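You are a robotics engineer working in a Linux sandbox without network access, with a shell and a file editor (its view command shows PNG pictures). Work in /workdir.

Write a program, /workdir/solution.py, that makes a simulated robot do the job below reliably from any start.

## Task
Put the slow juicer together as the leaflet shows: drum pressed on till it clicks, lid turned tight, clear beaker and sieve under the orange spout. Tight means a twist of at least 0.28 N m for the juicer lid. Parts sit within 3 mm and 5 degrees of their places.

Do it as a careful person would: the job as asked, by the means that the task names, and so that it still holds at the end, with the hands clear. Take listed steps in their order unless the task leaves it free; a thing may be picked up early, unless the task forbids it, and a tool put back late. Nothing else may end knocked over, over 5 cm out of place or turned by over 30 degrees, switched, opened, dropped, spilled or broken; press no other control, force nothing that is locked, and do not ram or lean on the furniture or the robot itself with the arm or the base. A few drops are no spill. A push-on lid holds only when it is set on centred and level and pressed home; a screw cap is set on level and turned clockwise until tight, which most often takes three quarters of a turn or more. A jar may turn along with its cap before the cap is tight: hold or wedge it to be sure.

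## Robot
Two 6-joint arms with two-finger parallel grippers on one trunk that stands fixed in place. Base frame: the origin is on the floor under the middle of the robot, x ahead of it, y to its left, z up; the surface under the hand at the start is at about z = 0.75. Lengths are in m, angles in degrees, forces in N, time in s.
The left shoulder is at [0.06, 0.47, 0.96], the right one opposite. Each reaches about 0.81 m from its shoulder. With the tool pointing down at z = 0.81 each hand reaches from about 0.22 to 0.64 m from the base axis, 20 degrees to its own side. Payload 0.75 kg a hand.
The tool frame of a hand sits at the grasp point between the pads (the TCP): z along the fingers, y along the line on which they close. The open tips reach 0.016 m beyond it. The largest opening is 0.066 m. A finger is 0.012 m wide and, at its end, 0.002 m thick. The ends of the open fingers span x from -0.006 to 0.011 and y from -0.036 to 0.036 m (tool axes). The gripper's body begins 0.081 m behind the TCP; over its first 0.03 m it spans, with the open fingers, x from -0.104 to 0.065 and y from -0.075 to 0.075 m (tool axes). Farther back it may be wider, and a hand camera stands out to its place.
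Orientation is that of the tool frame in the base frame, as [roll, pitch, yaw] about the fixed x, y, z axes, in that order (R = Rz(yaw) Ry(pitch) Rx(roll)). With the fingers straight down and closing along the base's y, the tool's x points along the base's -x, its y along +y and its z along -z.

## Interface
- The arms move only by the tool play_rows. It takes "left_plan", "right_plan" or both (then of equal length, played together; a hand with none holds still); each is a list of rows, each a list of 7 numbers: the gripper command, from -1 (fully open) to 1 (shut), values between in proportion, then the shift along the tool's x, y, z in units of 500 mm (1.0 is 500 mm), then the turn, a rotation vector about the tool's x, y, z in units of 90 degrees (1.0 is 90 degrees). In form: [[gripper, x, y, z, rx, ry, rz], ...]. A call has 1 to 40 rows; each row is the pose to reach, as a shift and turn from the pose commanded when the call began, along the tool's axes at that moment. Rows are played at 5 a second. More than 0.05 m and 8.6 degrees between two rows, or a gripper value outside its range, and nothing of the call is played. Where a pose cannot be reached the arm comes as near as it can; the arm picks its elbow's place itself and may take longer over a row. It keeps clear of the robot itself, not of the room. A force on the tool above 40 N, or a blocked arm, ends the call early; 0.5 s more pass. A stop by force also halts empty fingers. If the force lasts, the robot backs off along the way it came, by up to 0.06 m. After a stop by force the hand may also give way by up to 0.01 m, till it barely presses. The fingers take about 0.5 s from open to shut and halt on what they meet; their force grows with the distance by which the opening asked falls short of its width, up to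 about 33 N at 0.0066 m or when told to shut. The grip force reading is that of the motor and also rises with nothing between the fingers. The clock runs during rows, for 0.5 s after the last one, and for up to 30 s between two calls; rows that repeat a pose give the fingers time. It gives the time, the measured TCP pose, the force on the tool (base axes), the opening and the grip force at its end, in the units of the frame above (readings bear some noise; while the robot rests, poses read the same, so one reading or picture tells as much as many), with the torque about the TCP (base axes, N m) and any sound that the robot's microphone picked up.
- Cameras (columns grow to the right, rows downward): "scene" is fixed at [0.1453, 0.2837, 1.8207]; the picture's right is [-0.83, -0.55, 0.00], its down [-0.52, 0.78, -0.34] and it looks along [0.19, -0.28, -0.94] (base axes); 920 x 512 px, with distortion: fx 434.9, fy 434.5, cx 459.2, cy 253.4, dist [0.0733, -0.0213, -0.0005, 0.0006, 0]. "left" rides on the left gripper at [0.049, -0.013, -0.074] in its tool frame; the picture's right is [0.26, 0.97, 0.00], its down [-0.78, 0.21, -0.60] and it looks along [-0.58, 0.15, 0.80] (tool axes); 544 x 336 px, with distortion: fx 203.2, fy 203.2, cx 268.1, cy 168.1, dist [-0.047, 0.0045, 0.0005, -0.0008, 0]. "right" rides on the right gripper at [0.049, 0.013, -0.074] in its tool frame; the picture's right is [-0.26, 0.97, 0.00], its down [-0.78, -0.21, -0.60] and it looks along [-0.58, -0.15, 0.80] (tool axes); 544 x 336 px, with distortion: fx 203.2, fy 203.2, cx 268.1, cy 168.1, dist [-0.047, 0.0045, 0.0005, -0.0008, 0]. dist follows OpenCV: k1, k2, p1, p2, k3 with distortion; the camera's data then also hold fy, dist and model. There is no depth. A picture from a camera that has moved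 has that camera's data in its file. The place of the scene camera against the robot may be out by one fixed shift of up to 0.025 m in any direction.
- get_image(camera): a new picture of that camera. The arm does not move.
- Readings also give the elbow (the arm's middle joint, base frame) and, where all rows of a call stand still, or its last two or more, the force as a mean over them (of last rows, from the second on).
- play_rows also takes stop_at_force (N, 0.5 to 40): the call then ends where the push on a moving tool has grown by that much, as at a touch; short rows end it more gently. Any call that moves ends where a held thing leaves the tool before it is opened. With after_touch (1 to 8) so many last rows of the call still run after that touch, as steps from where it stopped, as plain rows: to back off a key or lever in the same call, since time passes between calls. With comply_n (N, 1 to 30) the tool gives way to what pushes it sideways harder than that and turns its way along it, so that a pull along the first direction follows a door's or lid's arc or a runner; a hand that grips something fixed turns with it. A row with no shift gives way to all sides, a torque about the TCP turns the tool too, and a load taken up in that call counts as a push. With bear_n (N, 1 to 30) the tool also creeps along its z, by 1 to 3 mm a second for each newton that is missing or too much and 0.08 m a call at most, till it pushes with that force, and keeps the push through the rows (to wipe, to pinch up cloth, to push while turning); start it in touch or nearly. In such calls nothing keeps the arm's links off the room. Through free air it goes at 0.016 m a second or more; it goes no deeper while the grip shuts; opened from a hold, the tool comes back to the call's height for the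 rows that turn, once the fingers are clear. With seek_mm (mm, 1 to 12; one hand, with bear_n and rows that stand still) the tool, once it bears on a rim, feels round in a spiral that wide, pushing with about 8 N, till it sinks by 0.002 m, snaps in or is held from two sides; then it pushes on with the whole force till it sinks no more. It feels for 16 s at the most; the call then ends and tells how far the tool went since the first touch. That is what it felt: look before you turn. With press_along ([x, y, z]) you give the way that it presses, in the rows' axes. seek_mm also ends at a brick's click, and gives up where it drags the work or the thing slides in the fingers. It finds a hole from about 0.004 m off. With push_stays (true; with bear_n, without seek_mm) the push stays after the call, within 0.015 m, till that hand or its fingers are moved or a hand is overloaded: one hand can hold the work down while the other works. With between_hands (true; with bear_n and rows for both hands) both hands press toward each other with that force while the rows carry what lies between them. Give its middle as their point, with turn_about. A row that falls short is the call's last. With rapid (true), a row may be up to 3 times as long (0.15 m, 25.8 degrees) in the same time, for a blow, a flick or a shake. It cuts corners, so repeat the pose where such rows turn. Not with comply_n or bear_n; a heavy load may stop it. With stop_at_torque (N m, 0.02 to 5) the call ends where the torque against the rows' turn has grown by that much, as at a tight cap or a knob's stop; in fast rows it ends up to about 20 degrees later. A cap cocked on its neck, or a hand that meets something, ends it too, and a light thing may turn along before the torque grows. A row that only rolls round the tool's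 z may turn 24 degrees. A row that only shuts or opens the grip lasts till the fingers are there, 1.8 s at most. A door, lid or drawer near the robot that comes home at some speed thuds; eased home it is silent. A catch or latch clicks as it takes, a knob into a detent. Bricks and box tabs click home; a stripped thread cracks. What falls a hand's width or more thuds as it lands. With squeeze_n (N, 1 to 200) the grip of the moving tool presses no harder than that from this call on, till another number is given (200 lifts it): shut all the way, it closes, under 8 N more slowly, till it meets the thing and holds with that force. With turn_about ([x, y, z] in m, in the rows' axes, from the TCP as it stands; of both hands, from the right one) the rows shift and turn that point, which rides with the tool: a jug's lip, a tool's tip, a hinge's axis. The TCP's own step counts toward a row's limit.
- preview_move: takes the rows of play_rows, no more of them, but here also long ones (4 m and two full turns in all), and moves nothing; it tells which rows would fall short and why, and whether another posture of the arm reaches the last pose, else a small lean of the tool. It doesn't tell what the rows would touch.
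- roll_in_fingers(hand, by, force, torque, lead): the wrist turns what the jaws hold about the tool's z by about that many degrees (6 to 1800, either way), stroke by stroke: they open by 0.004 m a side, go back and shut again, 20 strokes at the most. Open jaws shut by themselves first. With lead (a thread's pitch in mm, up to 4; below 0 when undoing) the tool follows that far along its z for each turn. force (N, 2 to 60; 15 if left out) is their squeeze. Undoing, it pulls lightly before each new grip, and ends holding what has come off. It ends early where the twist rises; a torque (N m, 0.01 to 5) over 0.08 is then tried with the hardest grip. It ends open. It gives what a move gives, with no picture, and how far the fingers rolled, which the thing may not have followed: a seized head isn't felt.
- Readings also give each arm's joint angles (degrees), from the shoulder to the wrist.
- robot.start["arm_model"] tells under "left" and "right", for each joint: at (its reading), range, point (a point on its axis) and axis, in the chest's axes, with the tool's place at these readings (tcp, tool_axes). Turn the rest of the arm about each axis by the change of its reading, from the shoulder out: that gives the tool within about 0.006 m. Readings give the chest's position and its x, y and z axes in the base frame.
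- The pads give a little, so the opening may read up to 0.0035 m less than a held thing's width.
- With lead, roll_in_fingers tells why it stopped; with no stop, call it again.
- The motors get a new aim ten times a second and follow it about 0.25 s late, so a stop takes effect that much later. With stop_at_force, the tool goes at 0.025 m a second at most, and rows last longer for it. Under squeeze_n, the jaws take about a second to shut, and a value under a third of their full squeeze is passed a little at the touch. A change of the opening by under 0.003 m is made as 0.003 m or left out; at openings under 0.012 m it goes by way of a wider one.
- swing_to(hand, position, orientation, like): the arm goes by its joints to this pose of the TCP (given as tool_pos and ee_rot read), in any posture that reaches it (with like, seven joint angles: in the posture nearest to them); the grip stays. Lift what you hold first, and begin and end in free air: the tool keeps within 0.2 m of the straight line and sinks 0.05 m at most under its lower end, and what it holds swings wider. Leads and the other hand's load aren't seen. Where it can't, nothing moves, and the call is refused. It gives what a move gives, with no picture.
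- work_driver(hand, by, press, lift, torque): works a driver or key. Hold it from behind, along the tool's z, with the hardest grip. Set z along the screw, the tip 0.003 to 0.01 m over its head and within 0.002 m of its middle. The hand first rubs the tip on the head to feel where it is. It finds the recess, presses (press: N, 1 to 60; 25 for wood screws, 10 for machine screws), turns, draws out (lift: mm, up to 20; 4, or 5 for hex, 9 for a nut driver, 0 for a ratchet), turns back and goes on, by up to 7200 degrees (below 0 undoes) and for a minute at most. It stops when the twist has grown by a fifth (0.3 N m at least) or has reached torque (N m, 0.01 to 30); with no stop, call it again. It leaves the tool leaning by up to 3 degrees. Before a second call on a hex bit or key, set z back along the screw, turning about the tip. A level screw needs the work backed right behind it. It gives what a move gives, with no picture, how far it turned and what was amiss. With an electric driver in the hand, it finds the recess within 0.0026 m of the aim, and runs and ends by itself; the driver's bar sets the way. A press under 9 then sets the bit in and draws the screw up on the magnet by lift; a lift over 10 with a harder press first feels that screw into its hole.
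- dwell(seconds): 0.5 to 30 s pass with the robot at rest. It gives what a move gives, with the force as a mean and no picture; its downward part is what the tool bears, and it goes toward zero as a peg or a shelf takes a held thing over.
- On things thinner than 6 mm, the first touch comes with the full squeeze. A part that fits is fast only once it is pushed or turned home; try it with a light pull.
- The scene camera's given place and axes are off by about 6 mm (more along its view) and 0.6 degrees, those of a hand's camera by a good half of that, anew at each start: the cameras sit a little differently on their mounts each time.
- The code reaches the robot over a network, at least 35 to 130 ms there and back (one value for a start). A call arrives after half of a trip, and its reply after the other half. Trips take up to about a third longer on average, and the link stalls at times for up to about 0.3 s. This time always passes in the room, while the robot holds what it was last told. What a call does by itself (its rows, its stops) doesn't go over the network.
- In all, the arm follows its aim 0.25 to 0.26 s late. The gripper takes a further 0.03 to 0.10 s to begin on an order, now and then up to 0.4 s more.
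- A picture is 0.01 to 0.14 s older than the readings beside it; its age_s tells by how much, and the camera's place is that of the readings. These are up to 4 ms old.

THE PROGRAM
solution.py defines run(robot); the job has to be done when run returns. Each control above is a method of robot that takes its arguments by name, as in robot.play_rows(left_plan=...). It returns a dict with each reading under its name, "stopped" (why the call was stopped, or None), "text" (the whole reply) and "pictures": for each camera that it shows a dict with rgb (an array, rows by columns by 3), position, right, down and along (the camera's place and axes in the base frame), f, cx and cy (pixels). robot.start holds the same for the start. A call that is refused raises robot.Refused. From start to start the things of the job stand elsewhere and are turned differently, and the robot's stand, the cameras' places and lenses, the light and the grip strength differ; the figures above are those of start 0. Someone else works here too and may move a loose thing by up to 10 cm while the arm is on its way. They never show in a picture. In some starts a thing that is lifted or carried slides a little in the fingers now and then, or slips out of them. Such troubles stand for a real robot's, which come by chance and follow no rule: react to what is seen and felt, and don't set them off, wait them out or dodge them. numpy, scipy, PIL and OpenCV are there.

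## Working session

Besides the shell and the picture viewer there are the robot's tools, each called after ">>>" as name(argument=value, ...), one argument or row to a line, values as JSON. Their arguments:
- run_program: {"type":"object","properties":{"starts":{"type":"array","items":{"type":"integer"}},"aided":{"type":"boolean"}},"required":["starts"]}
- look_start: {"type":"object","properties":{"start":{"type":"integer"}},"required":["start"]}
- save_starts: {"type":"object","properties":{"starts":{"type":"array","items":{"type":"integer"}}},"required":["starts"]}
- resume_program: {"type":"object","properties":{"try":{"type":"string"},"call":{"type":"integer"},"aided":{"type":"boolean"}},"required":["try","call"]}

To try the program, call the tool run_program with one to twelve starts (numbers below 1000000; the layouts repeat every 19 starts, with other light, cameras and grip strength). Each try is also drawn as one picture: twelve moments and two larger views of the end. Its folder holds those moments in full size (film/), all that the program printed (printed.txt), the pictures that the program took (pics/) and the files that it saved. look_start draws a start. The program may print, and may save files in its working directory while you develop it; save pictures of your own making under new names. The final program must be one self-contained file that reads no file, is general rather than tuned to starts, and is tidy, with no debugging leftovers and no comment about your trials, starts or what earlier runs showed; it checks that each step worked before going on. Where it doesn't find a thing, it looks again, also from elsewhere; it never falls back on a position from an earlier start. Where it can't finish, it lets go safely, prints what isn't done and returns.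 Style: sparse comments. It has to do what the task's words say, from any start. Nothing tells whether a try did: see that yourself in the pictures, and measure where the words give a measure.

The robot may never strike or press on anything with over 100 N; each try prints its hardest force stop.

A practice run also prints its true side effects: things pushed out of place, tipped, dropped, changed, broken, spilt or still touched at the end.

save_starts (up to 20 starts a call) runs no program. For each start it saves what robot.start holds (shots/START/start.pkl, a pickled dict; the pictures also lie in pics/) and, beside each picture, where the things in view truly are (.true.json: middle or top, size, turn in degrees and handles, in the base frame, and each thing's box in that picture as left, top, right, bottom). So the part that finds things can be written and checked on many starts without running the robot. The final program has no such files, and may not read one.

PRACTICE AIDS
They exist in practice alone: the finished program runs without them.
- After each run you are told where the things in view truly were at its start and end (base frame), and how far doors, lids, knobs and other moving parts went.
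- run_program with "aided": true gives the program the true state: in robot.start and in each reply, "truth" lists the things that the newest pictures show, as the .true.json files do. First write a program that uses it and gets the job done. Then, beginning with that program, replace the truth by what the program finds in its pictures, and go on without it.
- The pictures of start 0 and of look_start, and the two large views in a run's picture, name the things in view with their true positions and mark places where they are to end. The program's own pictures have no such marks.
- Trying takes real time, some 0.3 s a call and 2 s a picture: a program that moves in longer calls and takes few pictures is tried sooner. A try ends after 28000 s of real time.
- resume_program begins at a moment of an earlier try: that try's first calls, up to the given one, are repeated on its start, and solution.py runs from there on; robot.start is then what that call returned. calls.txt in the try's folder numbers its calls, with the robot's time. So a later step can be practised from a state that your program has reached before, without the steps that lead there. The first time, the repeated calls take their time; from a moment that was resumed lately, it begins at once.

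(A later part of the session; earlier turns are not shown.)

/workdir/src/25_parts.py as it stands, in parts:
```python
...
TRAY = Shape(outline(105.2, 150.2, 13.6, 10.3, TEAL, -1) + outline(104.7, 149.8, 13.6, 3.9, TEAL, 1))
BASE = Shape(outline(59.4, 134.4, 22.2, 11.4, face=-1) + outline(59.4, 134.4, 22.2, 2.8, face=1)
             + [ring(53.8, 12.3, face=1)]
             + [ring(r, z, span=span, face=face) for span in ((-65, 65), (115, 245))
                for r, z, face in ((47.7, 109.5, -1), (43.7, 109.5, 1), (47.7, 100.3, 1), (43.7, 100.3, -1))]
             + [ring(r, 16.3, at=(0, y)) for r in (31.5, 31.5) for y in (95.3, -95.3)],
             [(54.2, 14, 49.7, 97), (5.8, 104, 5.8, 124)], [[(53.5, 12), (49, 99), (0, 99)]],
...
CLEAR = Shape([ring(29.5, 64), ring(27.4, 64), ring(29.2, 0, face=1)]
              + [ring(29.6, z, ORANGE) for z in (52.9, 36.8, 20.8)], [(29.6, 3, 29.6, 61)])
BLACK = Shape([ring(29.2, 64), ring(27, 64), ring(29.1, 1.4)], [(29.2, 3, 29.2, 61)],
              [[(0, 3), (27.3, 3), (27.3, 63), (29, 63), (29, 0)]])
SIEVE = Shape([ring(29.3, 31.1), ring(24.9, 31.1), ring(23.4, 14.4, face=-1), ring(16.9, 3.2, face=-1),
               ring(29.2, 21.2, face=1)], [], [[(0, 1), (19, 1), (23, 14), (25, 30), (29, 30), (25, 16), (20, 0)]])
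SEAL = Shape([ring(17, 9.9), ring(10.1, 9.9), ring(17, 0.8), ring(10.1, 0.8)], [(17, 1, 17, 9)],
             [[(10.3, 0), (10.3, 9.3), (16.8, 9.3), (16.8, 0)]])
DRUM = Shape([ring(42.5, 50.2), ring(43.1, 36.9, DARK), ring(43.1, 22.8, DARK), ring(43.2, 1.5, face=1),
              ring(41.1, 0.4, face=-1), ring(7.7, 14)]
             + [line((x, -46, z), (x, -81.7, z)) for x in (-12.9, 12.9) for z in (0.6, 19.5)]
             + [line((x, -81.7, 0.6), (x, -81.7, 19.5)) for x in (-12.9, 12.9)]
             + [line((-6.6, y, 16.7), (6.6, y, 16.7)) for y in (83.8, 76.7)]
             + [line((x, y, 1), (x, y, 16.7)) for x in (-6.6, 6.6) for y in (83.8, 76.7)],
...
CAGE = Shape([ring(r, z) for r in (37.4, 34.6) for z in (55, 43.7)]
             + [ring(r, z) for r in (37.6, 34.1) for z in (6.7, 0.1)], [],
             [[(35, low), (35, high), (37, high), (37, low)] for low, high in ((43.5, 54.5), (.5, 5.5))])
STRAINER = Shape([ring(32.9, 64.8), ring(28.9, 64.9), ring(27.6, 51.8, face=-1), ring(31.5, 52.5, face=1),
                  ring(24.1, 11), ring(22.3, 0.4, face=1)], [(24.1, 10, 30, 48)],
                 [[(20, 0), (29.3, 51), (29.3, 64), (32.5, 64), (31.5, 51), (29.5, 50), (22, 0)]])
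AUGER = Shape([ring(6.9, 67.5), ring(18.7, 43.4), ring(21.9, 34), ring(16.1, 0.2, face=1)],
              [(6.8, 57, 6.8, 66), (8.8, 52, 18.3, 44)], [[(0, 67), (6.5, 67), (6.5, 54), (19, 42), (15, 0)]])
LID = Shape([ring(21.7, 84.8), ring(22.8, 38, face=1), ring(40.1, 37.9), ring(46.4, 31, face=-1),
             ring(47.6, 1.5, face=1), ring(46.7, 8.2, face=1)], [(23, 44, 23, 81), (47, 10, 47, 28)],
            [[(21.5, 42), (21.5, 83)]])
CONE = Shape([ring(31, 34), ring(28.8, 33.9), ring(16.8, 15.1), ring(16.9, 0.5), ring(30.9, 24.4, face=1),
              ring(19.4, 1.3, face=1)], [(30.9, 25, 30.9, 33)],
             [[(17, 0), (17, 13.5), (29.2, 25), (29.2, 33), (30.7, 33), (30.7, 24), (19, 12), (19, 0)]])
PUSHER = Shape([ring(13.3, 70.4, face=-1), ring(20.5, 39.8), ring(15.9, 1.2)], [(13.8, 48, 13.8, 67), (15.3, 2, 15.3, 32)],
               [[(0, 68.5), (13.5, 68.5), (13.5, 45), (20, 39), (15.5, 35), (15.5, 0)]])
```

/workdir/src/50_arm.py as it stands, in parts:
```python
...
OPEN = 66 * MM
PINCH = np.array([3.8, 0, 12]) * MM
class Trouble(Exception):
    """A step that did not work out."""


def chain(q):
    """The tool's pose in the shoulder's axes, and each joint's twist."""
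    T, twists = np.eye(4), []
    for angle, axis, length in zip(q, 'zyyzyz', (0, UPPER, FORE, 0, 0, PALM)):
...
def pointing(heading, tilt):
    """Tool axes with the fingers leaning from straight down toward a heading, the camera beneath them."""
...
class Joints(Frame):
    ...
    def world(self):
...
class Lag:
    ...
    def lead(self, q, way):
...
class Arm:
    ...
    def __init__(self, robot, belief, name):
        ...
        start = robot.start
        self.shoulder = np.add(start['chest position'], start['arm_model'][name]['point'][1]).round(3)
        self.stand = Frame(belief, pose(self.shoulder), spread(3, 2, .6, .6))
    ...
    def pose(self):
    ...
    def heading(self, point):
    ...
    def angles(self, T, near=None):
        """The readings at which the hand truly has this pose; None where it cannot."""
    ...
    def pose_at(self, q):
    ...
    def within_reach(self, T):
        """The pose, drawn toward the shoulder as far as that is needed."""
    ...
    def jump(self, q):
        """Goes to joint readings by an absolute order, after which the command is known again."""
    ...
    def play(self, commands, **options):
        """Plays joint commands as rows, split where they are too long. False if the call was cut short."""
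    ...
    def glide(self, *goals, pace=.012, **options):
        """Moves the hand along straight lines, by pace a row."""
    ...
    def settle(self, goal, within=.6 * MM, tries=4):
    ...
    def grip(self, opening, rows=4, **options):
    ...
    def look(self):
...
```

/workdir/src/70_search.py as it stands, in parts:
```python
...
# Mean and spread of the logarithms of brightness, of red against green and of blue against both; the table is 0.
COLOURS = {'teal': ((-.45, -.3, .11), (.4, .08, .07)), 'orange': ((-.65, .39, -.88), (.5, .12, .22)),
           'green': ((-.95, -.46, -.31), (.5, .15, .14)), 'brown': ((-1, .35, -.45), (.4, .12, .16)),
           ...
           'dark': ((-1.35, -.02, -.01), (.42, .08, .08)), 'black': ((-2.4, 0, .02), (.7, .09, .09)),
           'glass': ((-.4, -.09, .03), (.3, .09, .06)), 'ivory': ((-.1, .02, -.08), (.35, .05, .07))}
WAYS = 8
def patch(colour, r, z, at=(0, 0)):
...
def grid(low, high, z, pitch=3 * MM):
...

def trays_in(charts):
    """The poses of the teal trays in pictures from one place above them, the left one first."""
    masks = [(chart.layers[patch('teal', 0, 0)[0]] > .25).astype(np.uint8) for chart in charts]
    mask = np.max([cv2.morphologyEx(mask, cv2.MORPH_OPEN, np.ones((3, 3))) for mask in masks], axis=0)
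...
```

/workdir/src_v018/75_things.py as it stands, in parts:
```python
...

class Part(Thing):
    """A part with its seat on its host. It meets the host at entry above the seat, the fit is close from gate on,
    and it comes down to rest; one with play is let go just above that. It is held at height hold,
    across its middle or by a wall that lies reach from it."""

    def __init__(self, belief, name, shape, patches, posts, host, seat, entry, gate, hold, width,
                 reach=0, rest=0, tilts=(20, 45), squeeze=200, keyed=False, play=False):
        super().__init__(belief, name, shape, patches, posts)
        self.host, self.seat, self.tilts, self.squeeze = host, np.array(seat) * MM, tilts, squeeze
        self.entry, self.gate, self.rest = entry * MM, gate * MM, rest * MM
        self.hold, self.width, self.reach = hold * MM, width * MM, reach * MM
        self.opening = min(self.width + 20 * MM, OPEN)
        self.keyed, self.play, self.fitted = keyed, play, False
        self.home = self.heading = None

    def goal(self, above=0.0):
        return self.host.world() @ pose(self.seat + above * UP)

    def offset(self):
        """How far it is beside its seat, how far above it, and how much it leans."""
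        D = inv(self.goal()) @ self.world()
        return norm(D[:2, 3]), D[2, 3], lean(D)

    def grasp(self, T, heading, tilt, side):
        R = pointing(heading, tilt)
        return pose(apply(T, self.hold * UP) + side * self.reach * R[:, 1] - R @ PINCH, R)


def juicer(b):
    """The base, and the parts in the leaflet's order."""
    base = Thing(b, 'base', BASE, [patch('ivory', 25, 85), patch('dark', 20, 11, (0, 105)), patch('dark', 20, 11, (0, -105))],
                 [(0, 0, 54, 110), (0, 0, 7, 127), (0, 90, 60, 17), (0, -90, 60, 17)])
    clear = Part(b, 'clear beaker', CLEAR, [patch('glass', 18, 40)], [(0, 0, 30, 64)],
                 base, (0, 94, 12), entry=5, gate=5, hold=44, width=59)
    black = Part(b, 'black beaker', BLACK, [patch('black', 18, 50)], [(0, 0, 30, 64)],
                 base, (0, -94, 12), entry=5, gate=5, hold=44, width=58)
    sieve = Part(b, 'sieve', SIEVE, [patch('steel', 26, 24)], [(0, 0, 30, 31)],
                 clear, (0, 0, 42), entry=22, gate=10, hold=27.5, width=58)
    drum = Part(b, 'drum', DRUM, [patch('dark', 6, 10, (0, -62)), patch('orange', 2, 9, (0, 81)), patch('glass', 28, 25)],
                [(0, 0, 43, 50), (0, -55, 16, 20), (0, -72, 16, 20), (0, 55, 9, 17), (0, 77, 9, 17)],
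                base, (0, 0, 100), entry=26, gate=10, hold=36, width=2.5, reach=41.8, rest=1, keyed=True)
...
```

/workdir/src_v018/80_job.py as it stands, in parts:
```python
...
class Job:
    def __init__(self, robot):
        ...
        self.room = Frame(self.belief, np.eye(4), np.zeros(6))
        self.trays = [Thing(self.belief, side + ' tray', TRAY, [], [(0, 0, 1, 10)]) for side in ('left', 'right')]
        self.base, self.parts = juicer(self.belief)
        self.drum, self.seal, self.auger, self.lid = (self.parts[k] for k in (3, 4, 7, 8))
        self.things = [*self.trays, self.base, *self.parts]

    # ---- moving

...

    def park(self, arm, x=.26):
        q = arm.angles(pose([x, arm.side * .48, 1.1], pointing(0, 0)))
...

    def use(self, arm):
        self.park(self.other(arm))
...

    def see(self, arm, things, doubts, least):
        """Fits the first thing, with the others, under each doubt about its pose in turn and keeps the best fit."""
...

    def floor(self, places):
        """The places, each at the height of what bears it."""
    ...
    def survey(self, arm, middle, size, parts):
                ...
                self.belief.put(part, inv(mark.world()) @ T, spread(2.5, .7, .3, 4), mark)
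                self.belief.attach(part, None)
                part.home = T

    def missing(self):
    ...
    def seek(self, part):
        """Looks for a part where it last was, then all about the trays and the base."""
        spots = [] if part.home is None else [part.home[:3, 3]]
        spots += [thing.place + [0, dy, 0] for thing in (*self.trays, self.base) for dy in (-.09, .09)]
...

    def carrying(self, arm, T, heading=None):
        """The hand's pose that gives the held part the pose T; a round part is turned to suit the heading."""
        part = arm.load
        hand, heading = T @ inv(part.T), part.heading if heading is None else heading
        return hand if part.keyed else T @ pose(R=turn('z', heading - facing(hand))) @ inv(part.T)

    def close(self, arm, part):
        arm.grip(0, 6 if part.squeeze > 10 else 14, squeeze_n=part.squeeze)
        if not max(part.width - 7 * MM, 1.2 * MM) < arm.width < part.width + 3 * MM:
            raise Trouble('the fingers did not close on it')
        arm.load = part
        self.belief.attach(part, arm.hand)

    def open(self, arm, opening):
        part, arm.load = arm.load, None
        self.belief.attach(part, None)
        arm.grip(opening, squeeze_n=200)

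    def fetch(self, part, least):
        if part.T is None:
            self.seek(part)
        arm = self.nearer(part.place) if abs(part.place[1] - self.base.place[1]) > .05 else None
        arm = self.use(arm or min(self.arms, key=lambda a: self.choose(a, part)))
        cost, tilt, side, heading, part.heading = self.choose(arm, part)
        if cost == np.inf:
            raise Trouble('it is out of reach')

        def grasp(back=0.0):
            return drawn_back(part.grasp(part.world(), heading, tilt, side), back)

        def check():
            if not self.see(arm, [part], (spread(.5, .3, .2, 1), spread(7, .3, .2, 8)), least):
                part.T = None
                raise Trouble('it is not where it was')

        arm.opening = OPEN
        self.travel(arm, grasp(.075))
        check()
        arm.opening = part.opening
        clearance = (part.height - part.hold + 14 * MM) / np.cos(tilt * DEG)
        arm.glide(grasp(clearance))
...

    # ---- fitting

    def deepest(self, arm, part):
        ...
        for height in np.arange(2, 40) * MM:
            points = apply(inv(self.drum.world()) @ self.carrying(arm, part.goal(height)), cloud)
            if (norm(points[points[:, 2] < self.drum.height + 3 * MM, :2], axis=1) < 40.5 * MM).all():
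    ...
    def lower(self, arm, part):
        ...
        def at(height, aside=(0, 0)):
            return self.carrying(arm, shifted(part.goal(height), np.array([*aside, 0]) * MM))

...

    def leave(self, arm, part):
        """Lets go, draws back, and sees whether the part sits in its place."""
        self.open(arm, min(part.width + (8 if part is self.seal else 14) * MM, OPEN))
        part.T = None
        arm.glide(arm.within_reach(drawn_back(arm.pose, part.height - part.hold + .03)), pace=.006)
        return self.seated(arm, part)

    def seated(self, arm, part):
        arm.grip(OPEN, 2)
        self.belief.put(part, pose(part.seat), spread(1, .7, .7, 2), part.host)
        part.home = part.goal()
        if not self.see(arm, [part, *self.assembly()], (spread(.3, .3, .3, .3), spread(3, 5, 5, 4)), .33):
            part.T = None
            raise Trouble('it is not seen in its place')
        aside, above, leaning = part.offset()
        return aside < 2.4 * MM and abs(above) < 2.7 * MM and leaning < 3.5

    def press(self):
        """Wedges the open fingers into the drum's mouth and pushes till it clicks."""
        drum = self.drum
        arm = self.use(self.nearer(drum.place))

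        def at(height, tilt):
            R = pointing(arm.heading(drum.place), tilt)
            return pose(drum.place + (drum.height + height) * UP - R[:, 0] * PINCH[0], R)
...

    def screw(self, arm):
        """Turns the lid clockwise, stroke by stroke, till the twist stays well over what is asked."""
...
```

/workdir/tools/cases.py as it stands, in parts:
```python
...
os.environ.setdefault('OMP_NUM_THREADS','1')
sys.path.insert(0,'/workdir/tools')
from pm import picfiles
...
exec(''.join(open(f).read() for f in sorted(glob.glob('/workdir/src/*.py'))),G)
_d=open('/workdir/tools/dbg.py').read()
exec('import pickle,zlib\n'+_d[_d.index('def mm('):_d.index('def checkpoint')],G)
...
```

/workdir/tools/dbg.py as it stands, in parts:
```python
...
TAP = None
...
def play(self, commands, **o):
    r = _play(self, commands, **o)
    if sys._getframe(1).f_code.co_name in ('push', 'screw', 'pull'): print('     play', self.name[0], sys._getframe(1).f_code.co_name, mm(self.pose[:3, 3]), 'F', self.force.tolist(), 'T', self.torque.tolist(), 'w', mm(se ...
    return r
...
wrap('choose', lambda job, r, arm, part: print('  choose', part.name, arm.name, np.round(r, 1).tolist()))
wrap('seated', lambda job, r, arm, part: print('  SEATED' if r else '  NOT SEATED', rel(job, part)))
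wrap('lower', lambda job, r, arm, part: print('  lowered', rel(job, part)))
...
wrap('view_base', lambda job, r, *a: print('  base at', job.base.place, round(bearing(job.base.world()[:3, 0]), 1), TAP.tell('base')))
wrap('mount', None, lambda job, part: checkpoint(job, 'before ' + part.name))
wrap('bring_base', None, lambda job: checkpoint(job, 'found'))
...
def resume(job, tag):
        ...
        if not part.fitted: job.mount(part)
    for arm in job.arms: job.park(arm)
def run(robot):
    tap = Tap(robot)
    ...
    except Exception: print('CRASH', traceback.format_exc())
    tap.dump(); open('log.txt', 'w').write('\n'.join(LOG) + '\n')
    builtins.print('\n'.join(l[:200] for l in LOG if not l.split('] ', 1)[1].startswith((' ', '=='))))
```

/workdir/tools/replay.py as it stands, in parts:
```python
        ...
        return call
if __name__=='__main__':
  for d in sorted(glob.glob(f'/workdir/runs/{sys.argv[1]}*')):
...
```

View /workdir/view/m.png

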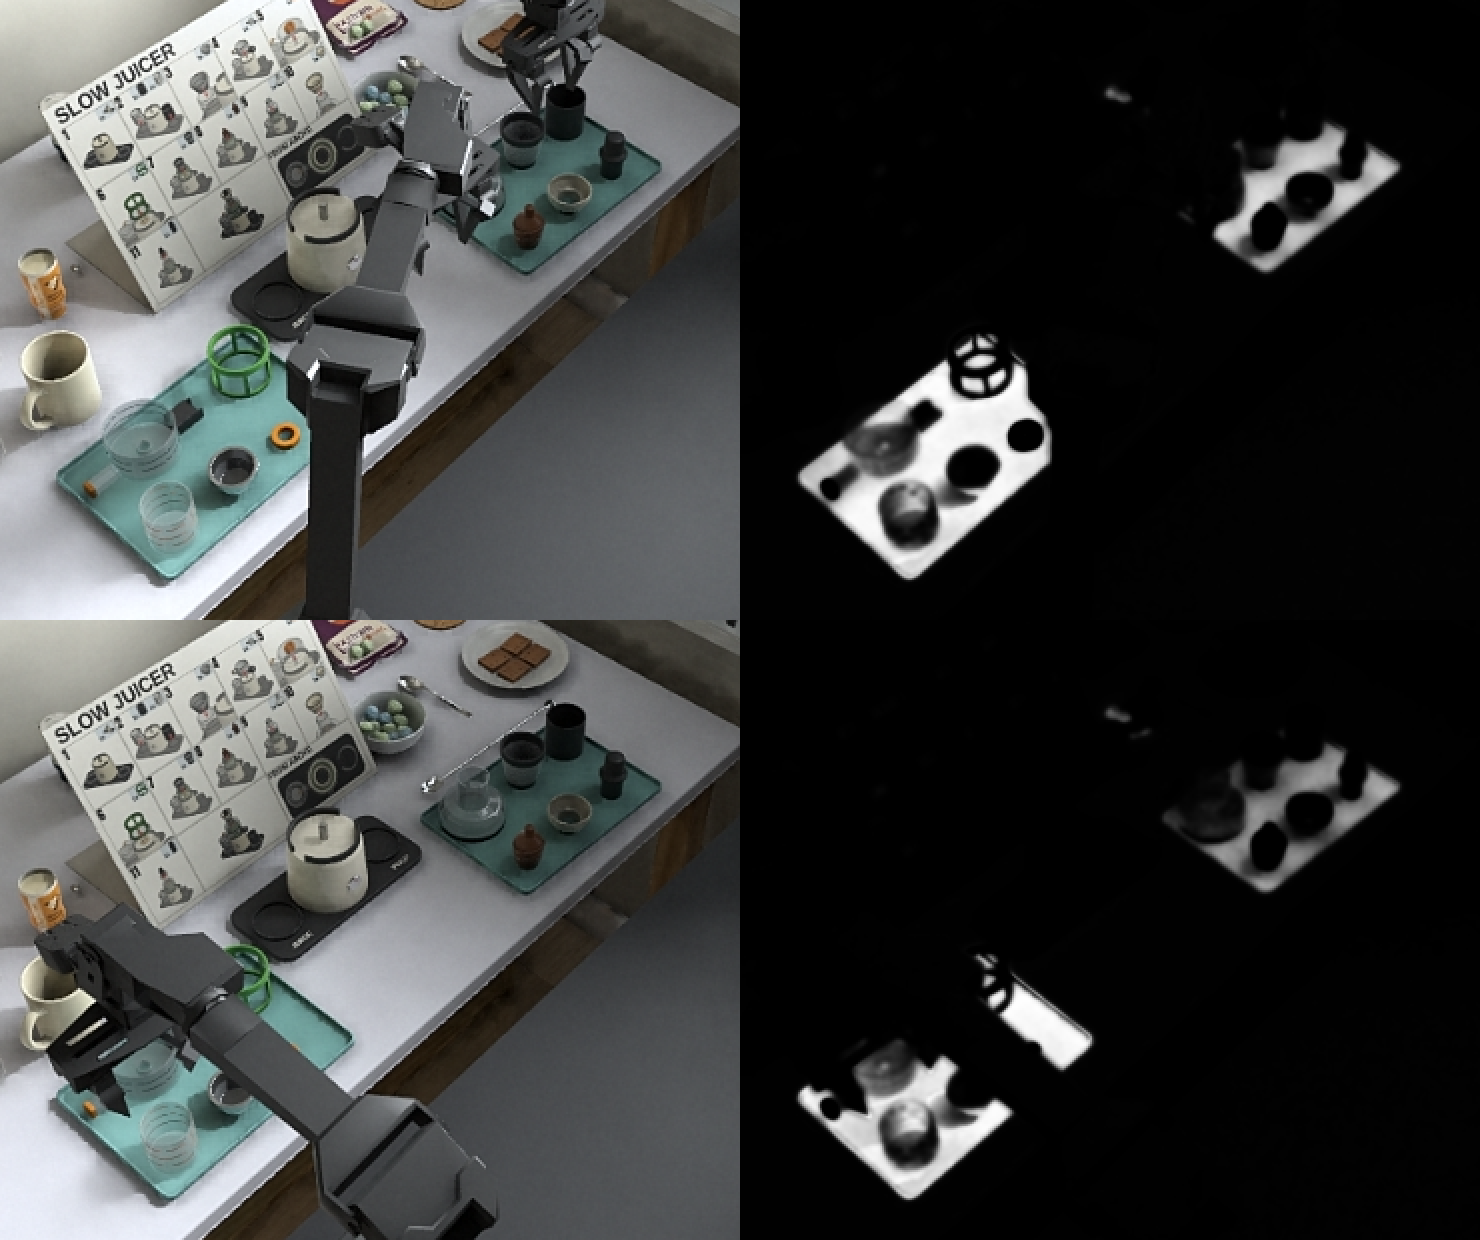

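```bash
cd /workdir && python3 - <<'EOF'
s=open('src/70_search.py').read()
s=s[:s.index('\n\ndef trays_in')]
s=s.replace("'teal': ((-.45, -.3, .11), (.4, .08, .07))","'teal': ((-.6, -.3, .11), (.7, .08, .07))").replace("'ivory': ((-.1, .02, -.08), (.35, .05, .07))","'ivory': ((-.2, .02, -.08), (.45, .05, .07))")
open('src/70_search.py','w').write(s)
EOF
cat > /tmp/e4.py <<'EOF'
import sys; sys.path.insert(0,'/workdir/tools')
from cases import *
import json,time
def chart(f):
    p=json.load(open(f[:-4]+'.json')) if os.path.exists(f[:-4]+'.json') else json.load(open(os.path.dirname(f)+'/000_scene.json'))
    if 'position' not in p: p=json.load(open(os.path.dirname(f)+'/000_scene.json'))
    return Chart(View(dict(p,rgb=cv2.imread(f)[...,::-1].copy())))
base=juicer(Belief())[0]
tray=Thing(Belief(),'t',TRAY,[patch('teal',97,6,(0,y)) for y in (45,-45)],[(0,0,1,10)])
def show(cs):
    out=''; t0=time.time()
    for th,lo,hi in ((tray,(.2,.1),(.65,.6)),(tray,(.2,-.6),(.65,-.1)),(base,(.25,-.3),(.8,.3))):
        b=candidates(cs,th,grid(lo,hi,TABLE,4*MM),[turn('z',a) for a in np.arange(-45,46,3)])
        out+=f" {np.round(b[0][1][:2,3]*1000)} {bearing(b[0][1][:3,0]):.0f} {[round(float(s),2) for s,_ in b[:2]]}" if b else ' none'
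    return out+f' {time.time()-t0:.1f}s'
if __name__=='__main__':
  for d in sorted(glob.glob('/workdir/runs/01[79]*'))[int(sys.argv[1])::2]:
    fs=sorted(glob.glob(d+'/pics/*scene.png')); cs=[chart(f) for f in fs[:2]]
    print(d[-2:],show(cs))
EOF
python3 /tmp/e4.py 0 > /tmp/o1.txt & python3 /tmp/e4.py 1 > /tmp/o2.txt; wait; sort /tmp/o1.txt /tmp/o2.txt
```

```text
19  [420. 416.] 0 [0.58, 0.37] [ 412. -260.] 0 [0.45, 0.32] [534.  76.] 0 [0.66, 0.25] 9.8s
20  [508. 360.] 0 [0.56, 0.34] [ 484. -272.] 0 [0.5, 0.26] [614.  52.] 0 [0.63, 0.24] 10.4s
21  [432. 324.] -3 [0.5, 0.32] [ 428. -320.] -3 [0.41, 0.28] [546.   0.] 0 [0.63, 0.27] 9.2s
22  [408. 336.] 0 [0.62, 0.33] [ 400. -284.] 3 [0.53, 0.33] [514.  28.] 0 [0.69, 0.32] 9.2s
23  [376. 320.] 0 [0.59, 0.36] [ 376. -324.] 0 [0.53, 0.34] [486. -16.] 0 [0.49, 0.25] 9.7s
24  [440. 304.] 0 [0.55, 0.34] [ 428. -308.] 0 [0.54, 0.36] [542.  -8.] 0 [0.72, 0.29] 10.0s
25  [472. 296.] -3 [0.65, 0.4] [ 476. -340.] 3 [0.56, 0.35] [594. -24.] 0 [0.71, 0.27] 9.3s
26  [424. 252.] -3 [0.55, 0.33] [ 428. -384.] 0 [0.59, 0.37] [542. -80.] 0 [0.74, 0.35] 9.1s
27  [340. 328.] 3 [0.49, 0.3] [ 348. -292.] 0 [0.53, 0.35] [454.   8.] 0 [0.59, 0.29] 9.8s
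28  [508. 280.] 0 [0.68, 0.42] [ 488. -332.] 0 [0.55, 0.36] [618. -28.] 3 [0.66, 0.26] 8.8s
29  [500. 268.] 3 [0.57, 0.32] [ 500. -352.] 0 [0.45, 0.31] [626. -52.] 3 [0.7, 0.29] 10.3s
30  [496. 376.] -3 [0.56, 0.31] [ 484. -248.] 0 [0.41, 0.26] [614.  56.] -3 [0.7, 0.26] 11.1s
31  [404. 360.] -3 [0.47, 0.32] [ 392. -268.] -3 [0.52, 0.36] [514.  44.] 0 [0.51, 0.25] 11.3s
32  [424. 364.] 0 [0.68, 0.39] [ 416. -264.] 3 [0.51, 0.33] [534.  56.] 0 [0.7, 0.29] 10.8s
33  [388. 380.] 3 [0.46, 0.28] [ 388. -280.] 3 [0.45, 0.34] [506.  40.] 0 [0.66, 0.27] 10.6s
34  [456. 316.] 0 [0.46, 0.32] [ 448. -308.] -3 [0.39, 0.31] [566.  12.] 0 [0.56, 0.3] 11.3s
35  [340. 280.] -3 [0.51, 0.35] [ 344. -380.] 0 [0.55, 0.39] [474. -32.] -3 [0.66, 0.27] 11.2s
36  [376. 372.] -3 [0.67, 0.4] [ 392. -244.] 0 [0.43, 0.3] [498.  60.] 0 [0.68, 0.29] 10.4s
37  [384. 392.] 0 [0.51, 0.29] [ 400. -264.] 0 [0.55, 0.36] [510.  56.] 0 [0.59, 0.33] 11.7s
38  [456. 404.] 0 [0.6, 0.35] [ 452. -276.] 0 [0.49, 0.32] [574.  64.] 0 [0.71, 0.3] 11.6s
```

```bash
cd /workdir && sed -i 's/for f in fs\[:2\]\]/for f in fs[1:2]]/' /tmp/e4.py && (python3 /tmp/e4.py 0 > /tmp/o1.txt & python3 /tmp/e4.py 1 > /tmp/o2.txt; wait; sort /tmp/o1.txt /tmp/o2.txt)
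```

```text
19  [420. 416.] 0 [0.57, 0.34] [ 412. -260.] 0 [0.52, 0.37] [534.  76.] 0 [0.65, 0.25] 5.2s
20  [512. 360.] 0 [0.51, 0.31] [ 484. -272.] 0 [0.54, 0.28] [614.  52.] 0 [0.6, 0.22] 5.1s
21  [432. 324.] -3 [0.54, 0.37] [ 428. -324.] -3 [0.5, 0.32] [546.   0.] 0 [0.64, 0.24] 5.8s
22  [408. 336.] 0 [0.63, 0.35] [ 400. -276.] 3 [0.51, 0.34] [514.  28.] 0 [0.74, 0.28] 6.2s
23  [376. 320.] 0 [0.57, 0.38] [ 376. -324.] 0 [0.5, 0.34] [486. -16.] 0 [0.53, 0.22] 5.4s
24  [440. 304.] 0 [0.58, 0.36] [ 428. -308.] 0 [0.52, 0.32] [542.  -8.] 0 [0.73, 0.25] 5.7s
25  [472. 296.] -3 [0.59, 0.37] [ 476. -340.] 3 [0.54, 0.33] [594. -24.] 0 [0.68, 0.26] 5.3s
26  [424. 252.] -3 [0.57, 0.36] [ 428. -384.] 0 [0.55, 0.33] [542. -80.] 0 [0.72, 0.33] 5.4s
27  [344. 332.] 0 [0.58, 0.36] [ 348. -292.] 0 [0.51, 0.32] [454.   8.] 0 [0.7, 0.28] 5.5s
28  [508. 280.] 0 [0.63, 0.4] [ 488. -332.] 0 [0.51, 0.33] [618. -28.] 3 [0.65, 0.27] 5.5s
29  [500. 268.] 3 [0.62, 0.38] [ 504. -352.] 0 [0.49, 0.33] [626. -52.] 3 [0.69, 0.28] 4.9s
30  [496. 376.] -3 [0.59, 0.33] [ 484. -248.] 0 [0.47, 0.29] [614.  56.] -3 [0.67, 0.25] 5.1s
31  [404. 360.] -3 [0.55, 0.38] [ 392. -268.] -3 [0.48, 0.33] [514.  44.] 0 [0.61, 0.26] 5.6s
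32  [424. 364.] 0 [0.63, 0.36] [ 416. -264.] 3 [0.53, 0.33] [534.  56.] 0 [0.68, 0.29] 5.3s
33  [388. 380.] 3 [0.53, 0.31] [ 388. -280.] 3 [0.54, 0.35] [506.  40.] 0 [0.69, 0.24] 5.3s
34  [456. 316.] 0 [0.35, 0.3] [ 448. -308.] -3 [0.37, 0.28] [566.  12.] 0 [0.59, 0.27] 5.0s
35  [340. 280.] -3 [0.53, 0.35] [ 344. -380.] 0 [0.49, 0.36] [474. -32.] -3 [0.7, 0.25] 5.2s
36  [376. 372.] -3 [0.58, 0.36] [ 392. -240.] 0 [0.49, 0.32] [498.  60.] 0 [0.69, 0.27] 4.8s
37  [384. 392.] 0 [0.57, 0.37] [ 400. -264.] 0 [0.52, 0.34] [510.  56.] 0 [0.66, 0.29] 5.3s
38  [456. 404.] 0 [0.47, 0.33] [ 452. -276.] 0 [0.51, 0.34] [574.  64.] 0 [0.73, 0.29] 5.0s
```

```bash
cd /workdir && python3 - <<'EOF'
def sub(path,old,new):
    s=open(path).read(); assert s.count(old)==1,(path,s.count(old),old); open(path,'w').write(s.replace(old,new))
def cut(path,a,b,new):
    s=open(path).read(); i=s.index(a); j=s.index(b,i) if b else len(s); open(path,'w').write(s[:i]+new+s[j:])
T='src/75_things.py'; J='src/80_job.py'
cut(T,'class Part(Thing):',None,'''class Part(Thing):
    """A part with its seat on its host. It meets the host at entry above the seat, the fit is close from gate on,
    and it comes down to rest; one with play is let go just above that. It is held at height hold,
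    across its middle or by a wall that lies reach from it. A true sighting shows the share plain of its edges."""

    def __init__(self, belief, name, shape, patches, posts, host, seat, entry, gate, hold, width, plain,
                 reach=0, rest=0, tilts=(20, 45), squeeze=200, keyed=False, play=False):
        super().__init__(belief, name, shape, patches, posts)
        self.host, self.seat, self.tilts, self.squeeze = host, np.array(seat) * MM, tilts, squeeze
        self.entry, self.gate, self.rest = entry * MM, gate * MM, rest * MM
        self.hold, self.width, self.reach = hold * MM, width * MM, reach * MM
        self.opening = min(self.width + 20 * MM, OPEN)
        self.plain, self.keyed, self.play, self.fitted = plain, keyed, play, False
        self.last = self.heading = None

    def goal(self, above=0.0):
        return self.host.world() @ pose(self.seat + above * UP)

    def offset(self):
        """How far it is beside its seat, how far above it, and how much it leans."""
        D = inv(self.goal()) @ self.world()
        return norm(D[:2, 3]), D[2, 3], lean(D)

    def sits(self):
        aside, above, leaning = self.offset()
        return aside < 2.4 * MM and abs(above - self.rest / 2) < 2.7 * MM + self.rest / 2 and leaning < 3.5

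    def lose(self):
        self.last, self.T = self.place, None

    def grasp(self, T, heading, tilt, side):
        R = pointing(heading, tilt)
        return pose(apply(T, self.hold * UP) + side * self.reach * R[:, 1] - R @ PINCH, R)


def juicer(b):
    """The trays, the base, and the parts in the leaflet's order."""
    trays = [Thing(b, side + ' tray', TRAY, [patch('teal', 97, 6, (0, y)) for y in (45, -45)], [(0, 0, 1, 10)])
             for side in ('left', 'right')]
    base = Thing(b, 'base', BASE, [patch('ivory', 25, 85), patch('dark', 20, 11, (0, 105)), patch('dark', 20, 11, (0, -105))],
                 [(0, 0, 54, 110), (0, 0, 7, 127), (0, 90, 60, 17), (0, -90, 60, 17)])
    clear = Part(b, 'clear beaker', CLEAR, [patch('glass', 18, 40)], [(0, 0, 30, 64)],
                 base, (0, 94, 12), entry=5, gate=5, hold=44, width=59, plain=.37)
    black = Part(b, 'black beaker', BLACK, [patch('black', 18, 50)], [(0, 0, 30, 64)],
                 base, (0, -94, 12), entry=5, gate=5, hold=44, width=58, plain=.52)
    sieve = Part(b, 'sieve', SIEVE, [patch('steel', 26, 24)], [(0, 0, 30, 31)],
                 clear, (0, 0, 42), entry=22, gate=10, hold=27.5, width=58, plain=.53)
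    drum = Part(b, 'drum', DRUM, [patch('dark', 6, 10, (0, -62)), patch('orange', 2, 9, (0, 81)), patch('glass', 28, 25)],
                [(0, 0, 43, 50), (0, -55, 16, 20), (0, -72, 16, 20), (0, 55, 9, 17), (0, 77, 9, 17)],
                base, (0, 0, 100), entry=26, gate=10, hold=36, width=2.5, plain=.42, reach=41.8, rest=1, keyed=True)
    seal = Part(b, 'seal', SEAL, [patch('orange', 13.5, 7)], [(0, 0, 17, 10)],
                drum, (0, 0, 5), entry=36, gate=21, hold=7.5, width=32, plain=.6, tilts=(5, 40), squeeze=2.5, play=True)
    cage = Part(b, 'cage', CAGE, [patch('green', 36, 50)], [(0, 0, 38, 55)],
                drum, (0, 0, 5), entry=45, gate=8, hold=51, width=3, plain=.58, reach=36, play=True)
    strainer = Part(b, 'strainer', STRAINER, [patch('dark', 31, 60)], [(0, 0, 33, 65)],
                    drum, (0, 0, 5), entry=55, gate=10, hold=60.5, width=3.5, plain=.55, reach=31, play=True)
    auger = Part(b, 'auger', AUGER, [patch('brown', 10, 32)], [(0, 0, 22, 45), (0, 0, 8, 68)],
                 drum, (0, 0, 15), entry=55, gate=11, hold=62, width=13.5, plain=.52, tilts=(20, 50))
    lid = Part(b, 'lid', LID, [patch('glass', 30, 25)], [(0, 0, 47, 38), (0, 0, 23, 85)],
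               drum, (0, 0, 40), entry=42, gate=10, hold=66, width=46, plain=.41, rest=3, tilts=(35, 55))
    cone = Part(b, 'feed cone', CONE, [patch('cream', 25, 22)], [(0, 0, 31, 34)],
                lid, (0, 0, 72), entry=13, gate=13, hold=30, width=61, plain=.55, tilts=(25, 55), squeeze=9)
    pusher = Part(b, 'pusher', PUSHER, [patch('dark', 9, 40)], [(0, 0, 21, 45), (0, 0, 14, 71)],
                  cone, (0, 0, -23), entry=57, gate=38, hold=60, width=27, plain=.52, tilts=(30, 60))
    return trays, base, [clear, black, sieve, drum, seal, cage, strainer, auger, lid, cone, pusher]
''')
cut(J,"        self.trays = [Thing","        self.drum, self.seal","        self.trays, self.base, self.parts = juicer(self.belief)\n")
sub(J,"        self.things = [*self.trays, self.base, *self.parts]\n","        self.things = [*self.trays, self.base, *self.parts]\n        self.turned = 0\n")
cut(J,"    def park(","    def use(",'''    def park(self, arm, x=.26, y=.48):
        q = arm.angles(pose([x, arm.side * y, 1.1], pointing(0, 0)))
        if self.base.T is None:
            arm.jump(q)
        elif norm(q - arm.joints.q) > 5:
            self.travel(arm, arm.pose_at(q))

''')
cut(J,"    def see(","    def floor(",'''    def see(self, arm, things, doubts, least, margin=.05):
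        """Fits the first thing, with the others, under each doubt about its pose in turn and keeps the best fit.
        Gives the share of each thing's edges that was found, or None if the first is under least."""
        view, start, trials = arm.look(), self.belief.state(), []
        for k, doubt in enumerate(doubts):
            self.belief.restore(start)
            self.belief.loosen(things[0], doubt)
            shares = self.belief.fit(view, arm.camera, things)
            trials.append((shares[0] - margin * k, shares, self.belief.state()))
        merit, shares, state = max(trials, key=lambda trial: trial[0])
        self.belief.restore(state if merit > least else start)
        return shares if merit > least else None

    def overview(self):
        """Finds the trays and the base in the scene camera, whose error they share; the arms stand aside in turn."""
        things, charts = (*self.trays, self.base), []
        turns = [turn('z', angle) for angle in range(-45, 46, 3)]
        for stand in ((.26, .48), (.2, .2), (.33, .48)):
            for arm in self.arms:
                self.park(arm, *stand)
            charts.append(Chart(View(self.robot.get_image(camera='scene')['pictures']['scene'])))
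            found = [candidates(charts, thing, grid((.2, y - .25), (.75, y + .25), TABLE, 4 * MM), turns, 1)
                     for thing, y in zip(things, (.35, -.35, 0))]
            worst = min(best[0][0] if best else 0 for best in found)
            if worst > .42:
                break
        if worst < .28:
            raise Trouble('the base and the trays were not found')
        self.belief.put(self.room, np.eye(4), spread(16, 0, 0, .6))
        for thing, best in zip(things, found):
            self.belief.put(thing, best[0][1], spread(5, .5, .1, 1.8), self.room)

''')
sub(J,"                self.belief.attach(part, None)\n                part.home = T\n","                self.belief.attach(part, None)\n")
sub(J,"spots = [] if part.home is None else [part.home[:3, 3]]","spots = [] if part.last is None else [np.array([*part.last[:2], TABLE])]")
cut(J,"    def carrying(","    # ---- fitting",'''    def carrying(self, arm, T, heading=None):
        """The hand's pose that gives the held part the pose T, turned about its axis to suit a heading."""
        hand = T @ inv(arm.load.T)
        return hand if heading is None else T @ pose(R=turn('z', heading - facing(hand))) @ inv(arm.load.T)

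    def close(self, arm, part):
        arm.grip(0, 6 if part.squeeze > 10 else 14, squeeze_n=part.squeeze)
        if not part.width - 8 * MM < arm.width < part.width + 3 * MM:
            raise Trouble('the fingers did not close on it')

    def open(self, arm, opening):
        if arm.load:
            self.belief.attach(arm.load, None)
        arm.load = None
        arm.grip(min(opening, OPEN), squeeze_n=200)

    def fetch(self, part, lenience):
        (cost, tilt, side, heading, goal_heading), arm = min(((self.choose(a, part), a) for a in self.arms), key=lambda o: o[0])
        if cost == np.inf:
            raise Trouble('it is out of reach')
        part.heading = None if part.keyed else goal_heading

        def grasp(back=0.0):
            return drawn_back(part.grasp(part.world(), heading, tilt, side), back)

        def approach(back):
            """Looks from there, and again for as long as the part is not where it was thought to be."""
            for _ in range(3):
                arm.glide(grasp(back)) if norm(gap(arm.pose, grasp(back))[:3]) > 4 * MM else None
                before = part.place
                if not self.see(arm, [part], (spread(.5, .3, .2, 1), spread(7, .3, .2, 8)), part.plain - lenience):
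                    break
                if norm(part.place - before) < 5 * MM:
                    return
            part.lose()
            raise Trouble('it is not where it was')

        self.use(arm).opening = OPEN
        self.travel(arm, grasp(.075))
        approach(.075)
        arm.opening = part.opening
        clearance = (part.height - part.hold + 14 * MM) / np.cos(tilt * DEG)
        approach(clearance)
        arm.settle(grasp(clearance - 3 * MM), 1 * MM, 3)
        arm.glide(grasp(), pace=.005)
        arm.settle(grasp(), 1 * MM, 3)
        self.close(arm, part)
        arm.load = part
        self.belief.attach(part, arm.hand)
        arm.glide(arm.within_reach(shifted(arm.pose, .025 * UP)), pace=.005)
        self.belief.loosen(part, spread(1, .7, 1.5, 1.5))
        self.watch(arm)
        return arm

    def watch(self, arm, *others):
        """Sees how the part lies in the fingers, and against the others."""
        shares = self.see(arm, [arm.load, *others], (spread(.4, .4, .5, .5), spread(3, 3, 5, 4)), .3)
        if not shares and not self.see(arm, [arm.load], [spread(6, 6, 12, 10)], arm.load.plain):
            raise Trouble('it is not seen in the fingers')
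        if shares and others and max(shares[1:]) < .22:
            raise Astray('the base is not where it was')

    def put_down(self, arm):
        """Stands what the hand holds on a free spot of its tray."""
        part, tray = arm.load, self.trays[self.arms.index(arm)]
        cloud, posts, options = self.cloud(arm), self.posts(part), []
        for spot in apply(tray.world(), grid((-.06, -.1), (.061, .101), 4 * MM, .02)):
            for swing in (-50, -25, 0, 25, 50):
                T = self.carrying(arm, pose(spot), arm.heading(spot) + swing)
                options.append((strain(arm.angles(T)) + 10 * crowding(apply(T, cloud), posts, .03) + abs(swing) / 100, T))
        T = min(options, key=lambda option: option[0])[1]
        self.travel(arm, arm.within_reach(shifted(T, .03 * UP)))
        arm.glide(shifted(T, 3 * MM * UP), pace=.005, free=False)
        self.open(arm, part.opening)
        arm.glide(arm.within_reach(drawn_back(arm.pose, part.height - part.hold + .03)), pace=.006)
        part.lose()

''')
sub(J,"inv(self.drum.world()) @ self.carrying(arm, part.goal(height)), cloud)","inv(self.drum.world()) @ self.carrying(arm, part.goal(height), part.heading), cloud)")
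sub(J,"np.array([*aside, 0]) * MM))","np.array([*aside, 0]) * MM), part.heading)")
cut(J,"    def leave(","    def press(",'''    def leave(self, arm, part):
        self.open(arm, part.width + (9 if part is self.seal else 14) * MM)
        part.lose()
        arm.glide(arm.within_reach(drawn_back(arm.pose, part.height - part.hold + .03)), pace=.006)
        arm.grip(OPEN, 2)

    def seated(self, arm, part, swings):
        """Whether the part is seen to sit in its place: from where the hand is (None), or from these sides.
        If it does not, it is left where it was seen, or lost."""
        doubts = spread(.3, .3, .3, .3), spread(3, 5, 5, 4), spread(5, 12, 12, 8)
        for swing in swings:
            if swing is not None:
                self.use(arm).opening = OPEN
                self.travel(arm, self.vantage(arm, apply(part.goal(), part.height / 2 * UP), .17, 35, arm.side * swing))
            self.belief.put(part, pose(part.seat + part.rest * UP), spread(1, .7, .7, 2), part.host)
            if not self.see(arm, [part, *self.assembly()], doubts, .33, .1):
                part.T = None
            elif part.sits():
                return True
            else:
                self.belief.attach(part, None)
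        return False

''')
cut(J,"    def screw(",None,'''    def screw(self):
        """Turns the lid clockwise, stroke by stroke, till the twist is well over what is asked."""
        lid, options = self.lid, []
        for arm in self.arms:
            for tilt in range(35, 56, 5):
                headings = [h for h in arm.heading(lid.place) + np.arange(-45, 46, 5)
                            if strain(arm.angles(lid.grasp(lid.goal(), h, tilt, 0))) < 1]
                options.append((len(headings) - tilt / 5 - 30 * norm(arm.pose[:3, 3] - lid.place), arm, tilt, headings))
        _, arm, tilt, headings = max(options, key=lambda option: option[0])
        if len(headings) < 4:
            raise Trouble('it is out of reach')
        self.use(arm).opening = OPEN
        self.travel(arm, arm.within_reach(drawn_back(lid.grasp(lid.world(), headings[-1], tilt, 0), .05)))
        while self.turned < 720:
            self.see(arm, [lid, *self.assembly()], [spread(.3, 1, .3, .3)], .3)
            arm.glide(lid.grasp(lid.world(), headings[-1], tilt, 0), pace=.006)
            arm.settle(lid.grasp(lid.world(), headings[-1], tilt, 0), 1 * MM, 3)
            self.close(arm, lid)
            start = arm.pose
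            twist = self.stroke(arm, headings[-1] - headings[0])
            if twist and self.turned < 45:
                arm.glide(start, pace=.004, free=False)
                lid.fitted, self.turned = False, 0
                self.belief.attach(lid, None)
                raise Trouble('it jams')
            arm.glide(arm.pose, free=False)
            self.open(arm, OPEN)
            if twist:
                arm.glide(arm.within_reach(drawn_back(arm.pose, .05)), pace=.006)
                self.belief.put(lid, pose(lid.seat), spread(.4, .7, .4, 1), lid.host)
                return print(f'The lid is tight: {twist:.2f} N m after {self.turned:.0f} degrees.')
            arm.glide(*(lid.grasp(lid.world(), h, tilt, 0) for h in headings[::2]), pace=.02)
        raise Trouble('it does not come tight')

    def stroke(self, arm, span):
        """Turns the gripped lid by up to span, in smaller steps as it stiffens; gives the twist if it came tight."""
        axis, twists, angle = pose(self.lid.place), [0, 0], 0
        hold = inv(axis) @ arm.pose
        while angle < span - 2:
            pace = min(7.5 if twists[-1] < .24 else 3.5, span - angle)
            axis[2, 3] = arm.pose[2, 3] - hold[2, 3] - 2 * MM
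            path = [arm.angles(axis @ pose(R=turn('z', -angle - share * pace)) @ hold, arm.joints.q) for share in (.4, .8, 1, 1, 1)]
            if any(q is None for q in path):
                break
            way = np.sign(path[-1] - path[0]) * (abs(path[-1] - path[0]) > pace / 40)
            if not arm.play([q + arm.lag.lead(q, way) for q in path]):
                raise Trouble('the turn was cut short')
            angle, self.turned = angle + pace, self.turned + pace
            twists.append((arm.torque + np.cross(arm.pose[:3, 3] - axis[:3, 3], arm.force))[2])
            if twists[-1] > .7 or min(twists[-3:]) > .52:
                return twists[-1]
        return None

    # ---- the whole

    def set_in(self, part, lenience):
        arm = next((arm for arm in self.arms if arm.load), None)
        if not arm and part.T is None:
            fell_there = part.last is not None and norm((part.last - part.goal()[:3, 3])[:2]) < .05
            if fell_there and self.seated(self.nearer(part.last), part, (0, -40)):
                return
            if part.T is None:
                self.seek(part)
        arm = arm or self.fetch(part, lenience)
        self.lower(arm, part)
        self.leave(arm, part)
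        if not self.seated(arm, part, (None, -40)):
            raise Trouble('it does not sit in its place')

    def recover(self, trouble):
        """Frees the hands after a trouble. A part stays in the hand only while the base is looked for."""
        for arm in self.arms:
            if not arm.load and arm.opening < OPEN:
                self.open(arm, arm.width + 14 * MM)
            if arm.pose[2, 3] < 1.05:
                arm.glide(arm.within_reach(shifted(drawn_back(arm.pose, 0 if arm.load else .03), .03 * UP)), pace=.006)
        for arm in self.arms:
            if arm.load and isinstance(trouble, Astray):
                self.overview()
                self.view_base(self.other(arm))
                self.use(arm)
            elif arm.load:
                self.put_down(arm)

    def mount(self, part):
        trouble = None
        for attempt in range(8):
            try:
                if trouble:
                    self.recover(trouble)
                if not part.fitted:
                    self.set_in(part, .02 * attempt)
                    part.fitted = True
                return {self.drum: self.press, self.lid: self.screw}.get(part, bool)()
            except (Trouble, self.robot.Refused) as error:
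                trouble = error
                print(f'{part.name.capitalize()}: {trouble}.')
        part.fitted = False
        raise Trouble(f'the {part.name} could not be fitted')

    def work(self):
        self.find_all()
        self.bring_base()
        for part in self.parts:
            self.mount(part)

    def withdraw(self):
        """Puts down what is held and takes the hands clear."""
        for action in (lambda: self.recover(None), *(lambda arm=arm: self.park(arm) for arm in self.arms)):
            try:
                action()
            except (Trouble, self.robot.Refused) as trouble:
                print(f'While withdrawing: {trouble}.')


def run(robot):
    job = Job(robot)
    try:
        job.work()
        print('The juicer is put together.')
    except (Trouble, robot.Refused) as trouble:
        print(f'Stopped: {trouble}. Not fitted: ' + ', '.join(part.name for part in job.parts if not part.fitted) + '.')
    job.withdraw()
''')
sub('src/50_arm.py','''    """A step that did not work out."""
''','''    """A step that did not work out."""


class Astray(Trouble):
    """The base is not where it was."""
''')
D='tools/dbg.py'
sub(D,"lambda job, r, arm, part: print('  SEATED'","lambda job, r, arm, part, *a: print('  SEATED'")
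sub(D,"    for arm in job.arms: job.park(arm)\n","    job.withdraw()\n")
sub(D,"in ('push', 'screw', 'pull')","in ('push', 'stroke', 'pull')")
sub(D,"wrap('mount', None,","""wrap('seek', lambda job, r, part: print('  SOUGHT', part.name, mm(part.place), round(lean(part.world())), 'true', TAP.tell(part.name)))
wrap('recover', lambda job, r, t: print('  recovered'))
CASES = []
_see = Job.see
def see(job, arm, things, *a, **k):
    CASES.append(dict(n=TAP.n + 1, who=sys._getframe(1).f_code.co_name, arm=arm.name, things=[t.name for t in things], args=a, job=frozen(job)))
    r = _see(job, arm, things, *a, **k); CASES[-1]['truth'] = {k: TAP.truth[k] for k in TAP.fresh}
    return r
Job.see = see
wrap('mount', None,""")
sub(D,"    tap.dump(); open","    tap.dump(); pickle.dump(CASES, open('cases.pkl', 'wb')); open")
EOF
sed -i "s/screw \\\\\[/stroke \\\\[/" tools/twists.py; grep -n "stroke" tools/twists.py | cut -c1-80; python3 tools/build.py dbg
```

```text
6:        m=re.search(r'stroke \[(.*)\] F \[(.*)\] T \[(.*)\] w (.*)',l)
1587 lines
```

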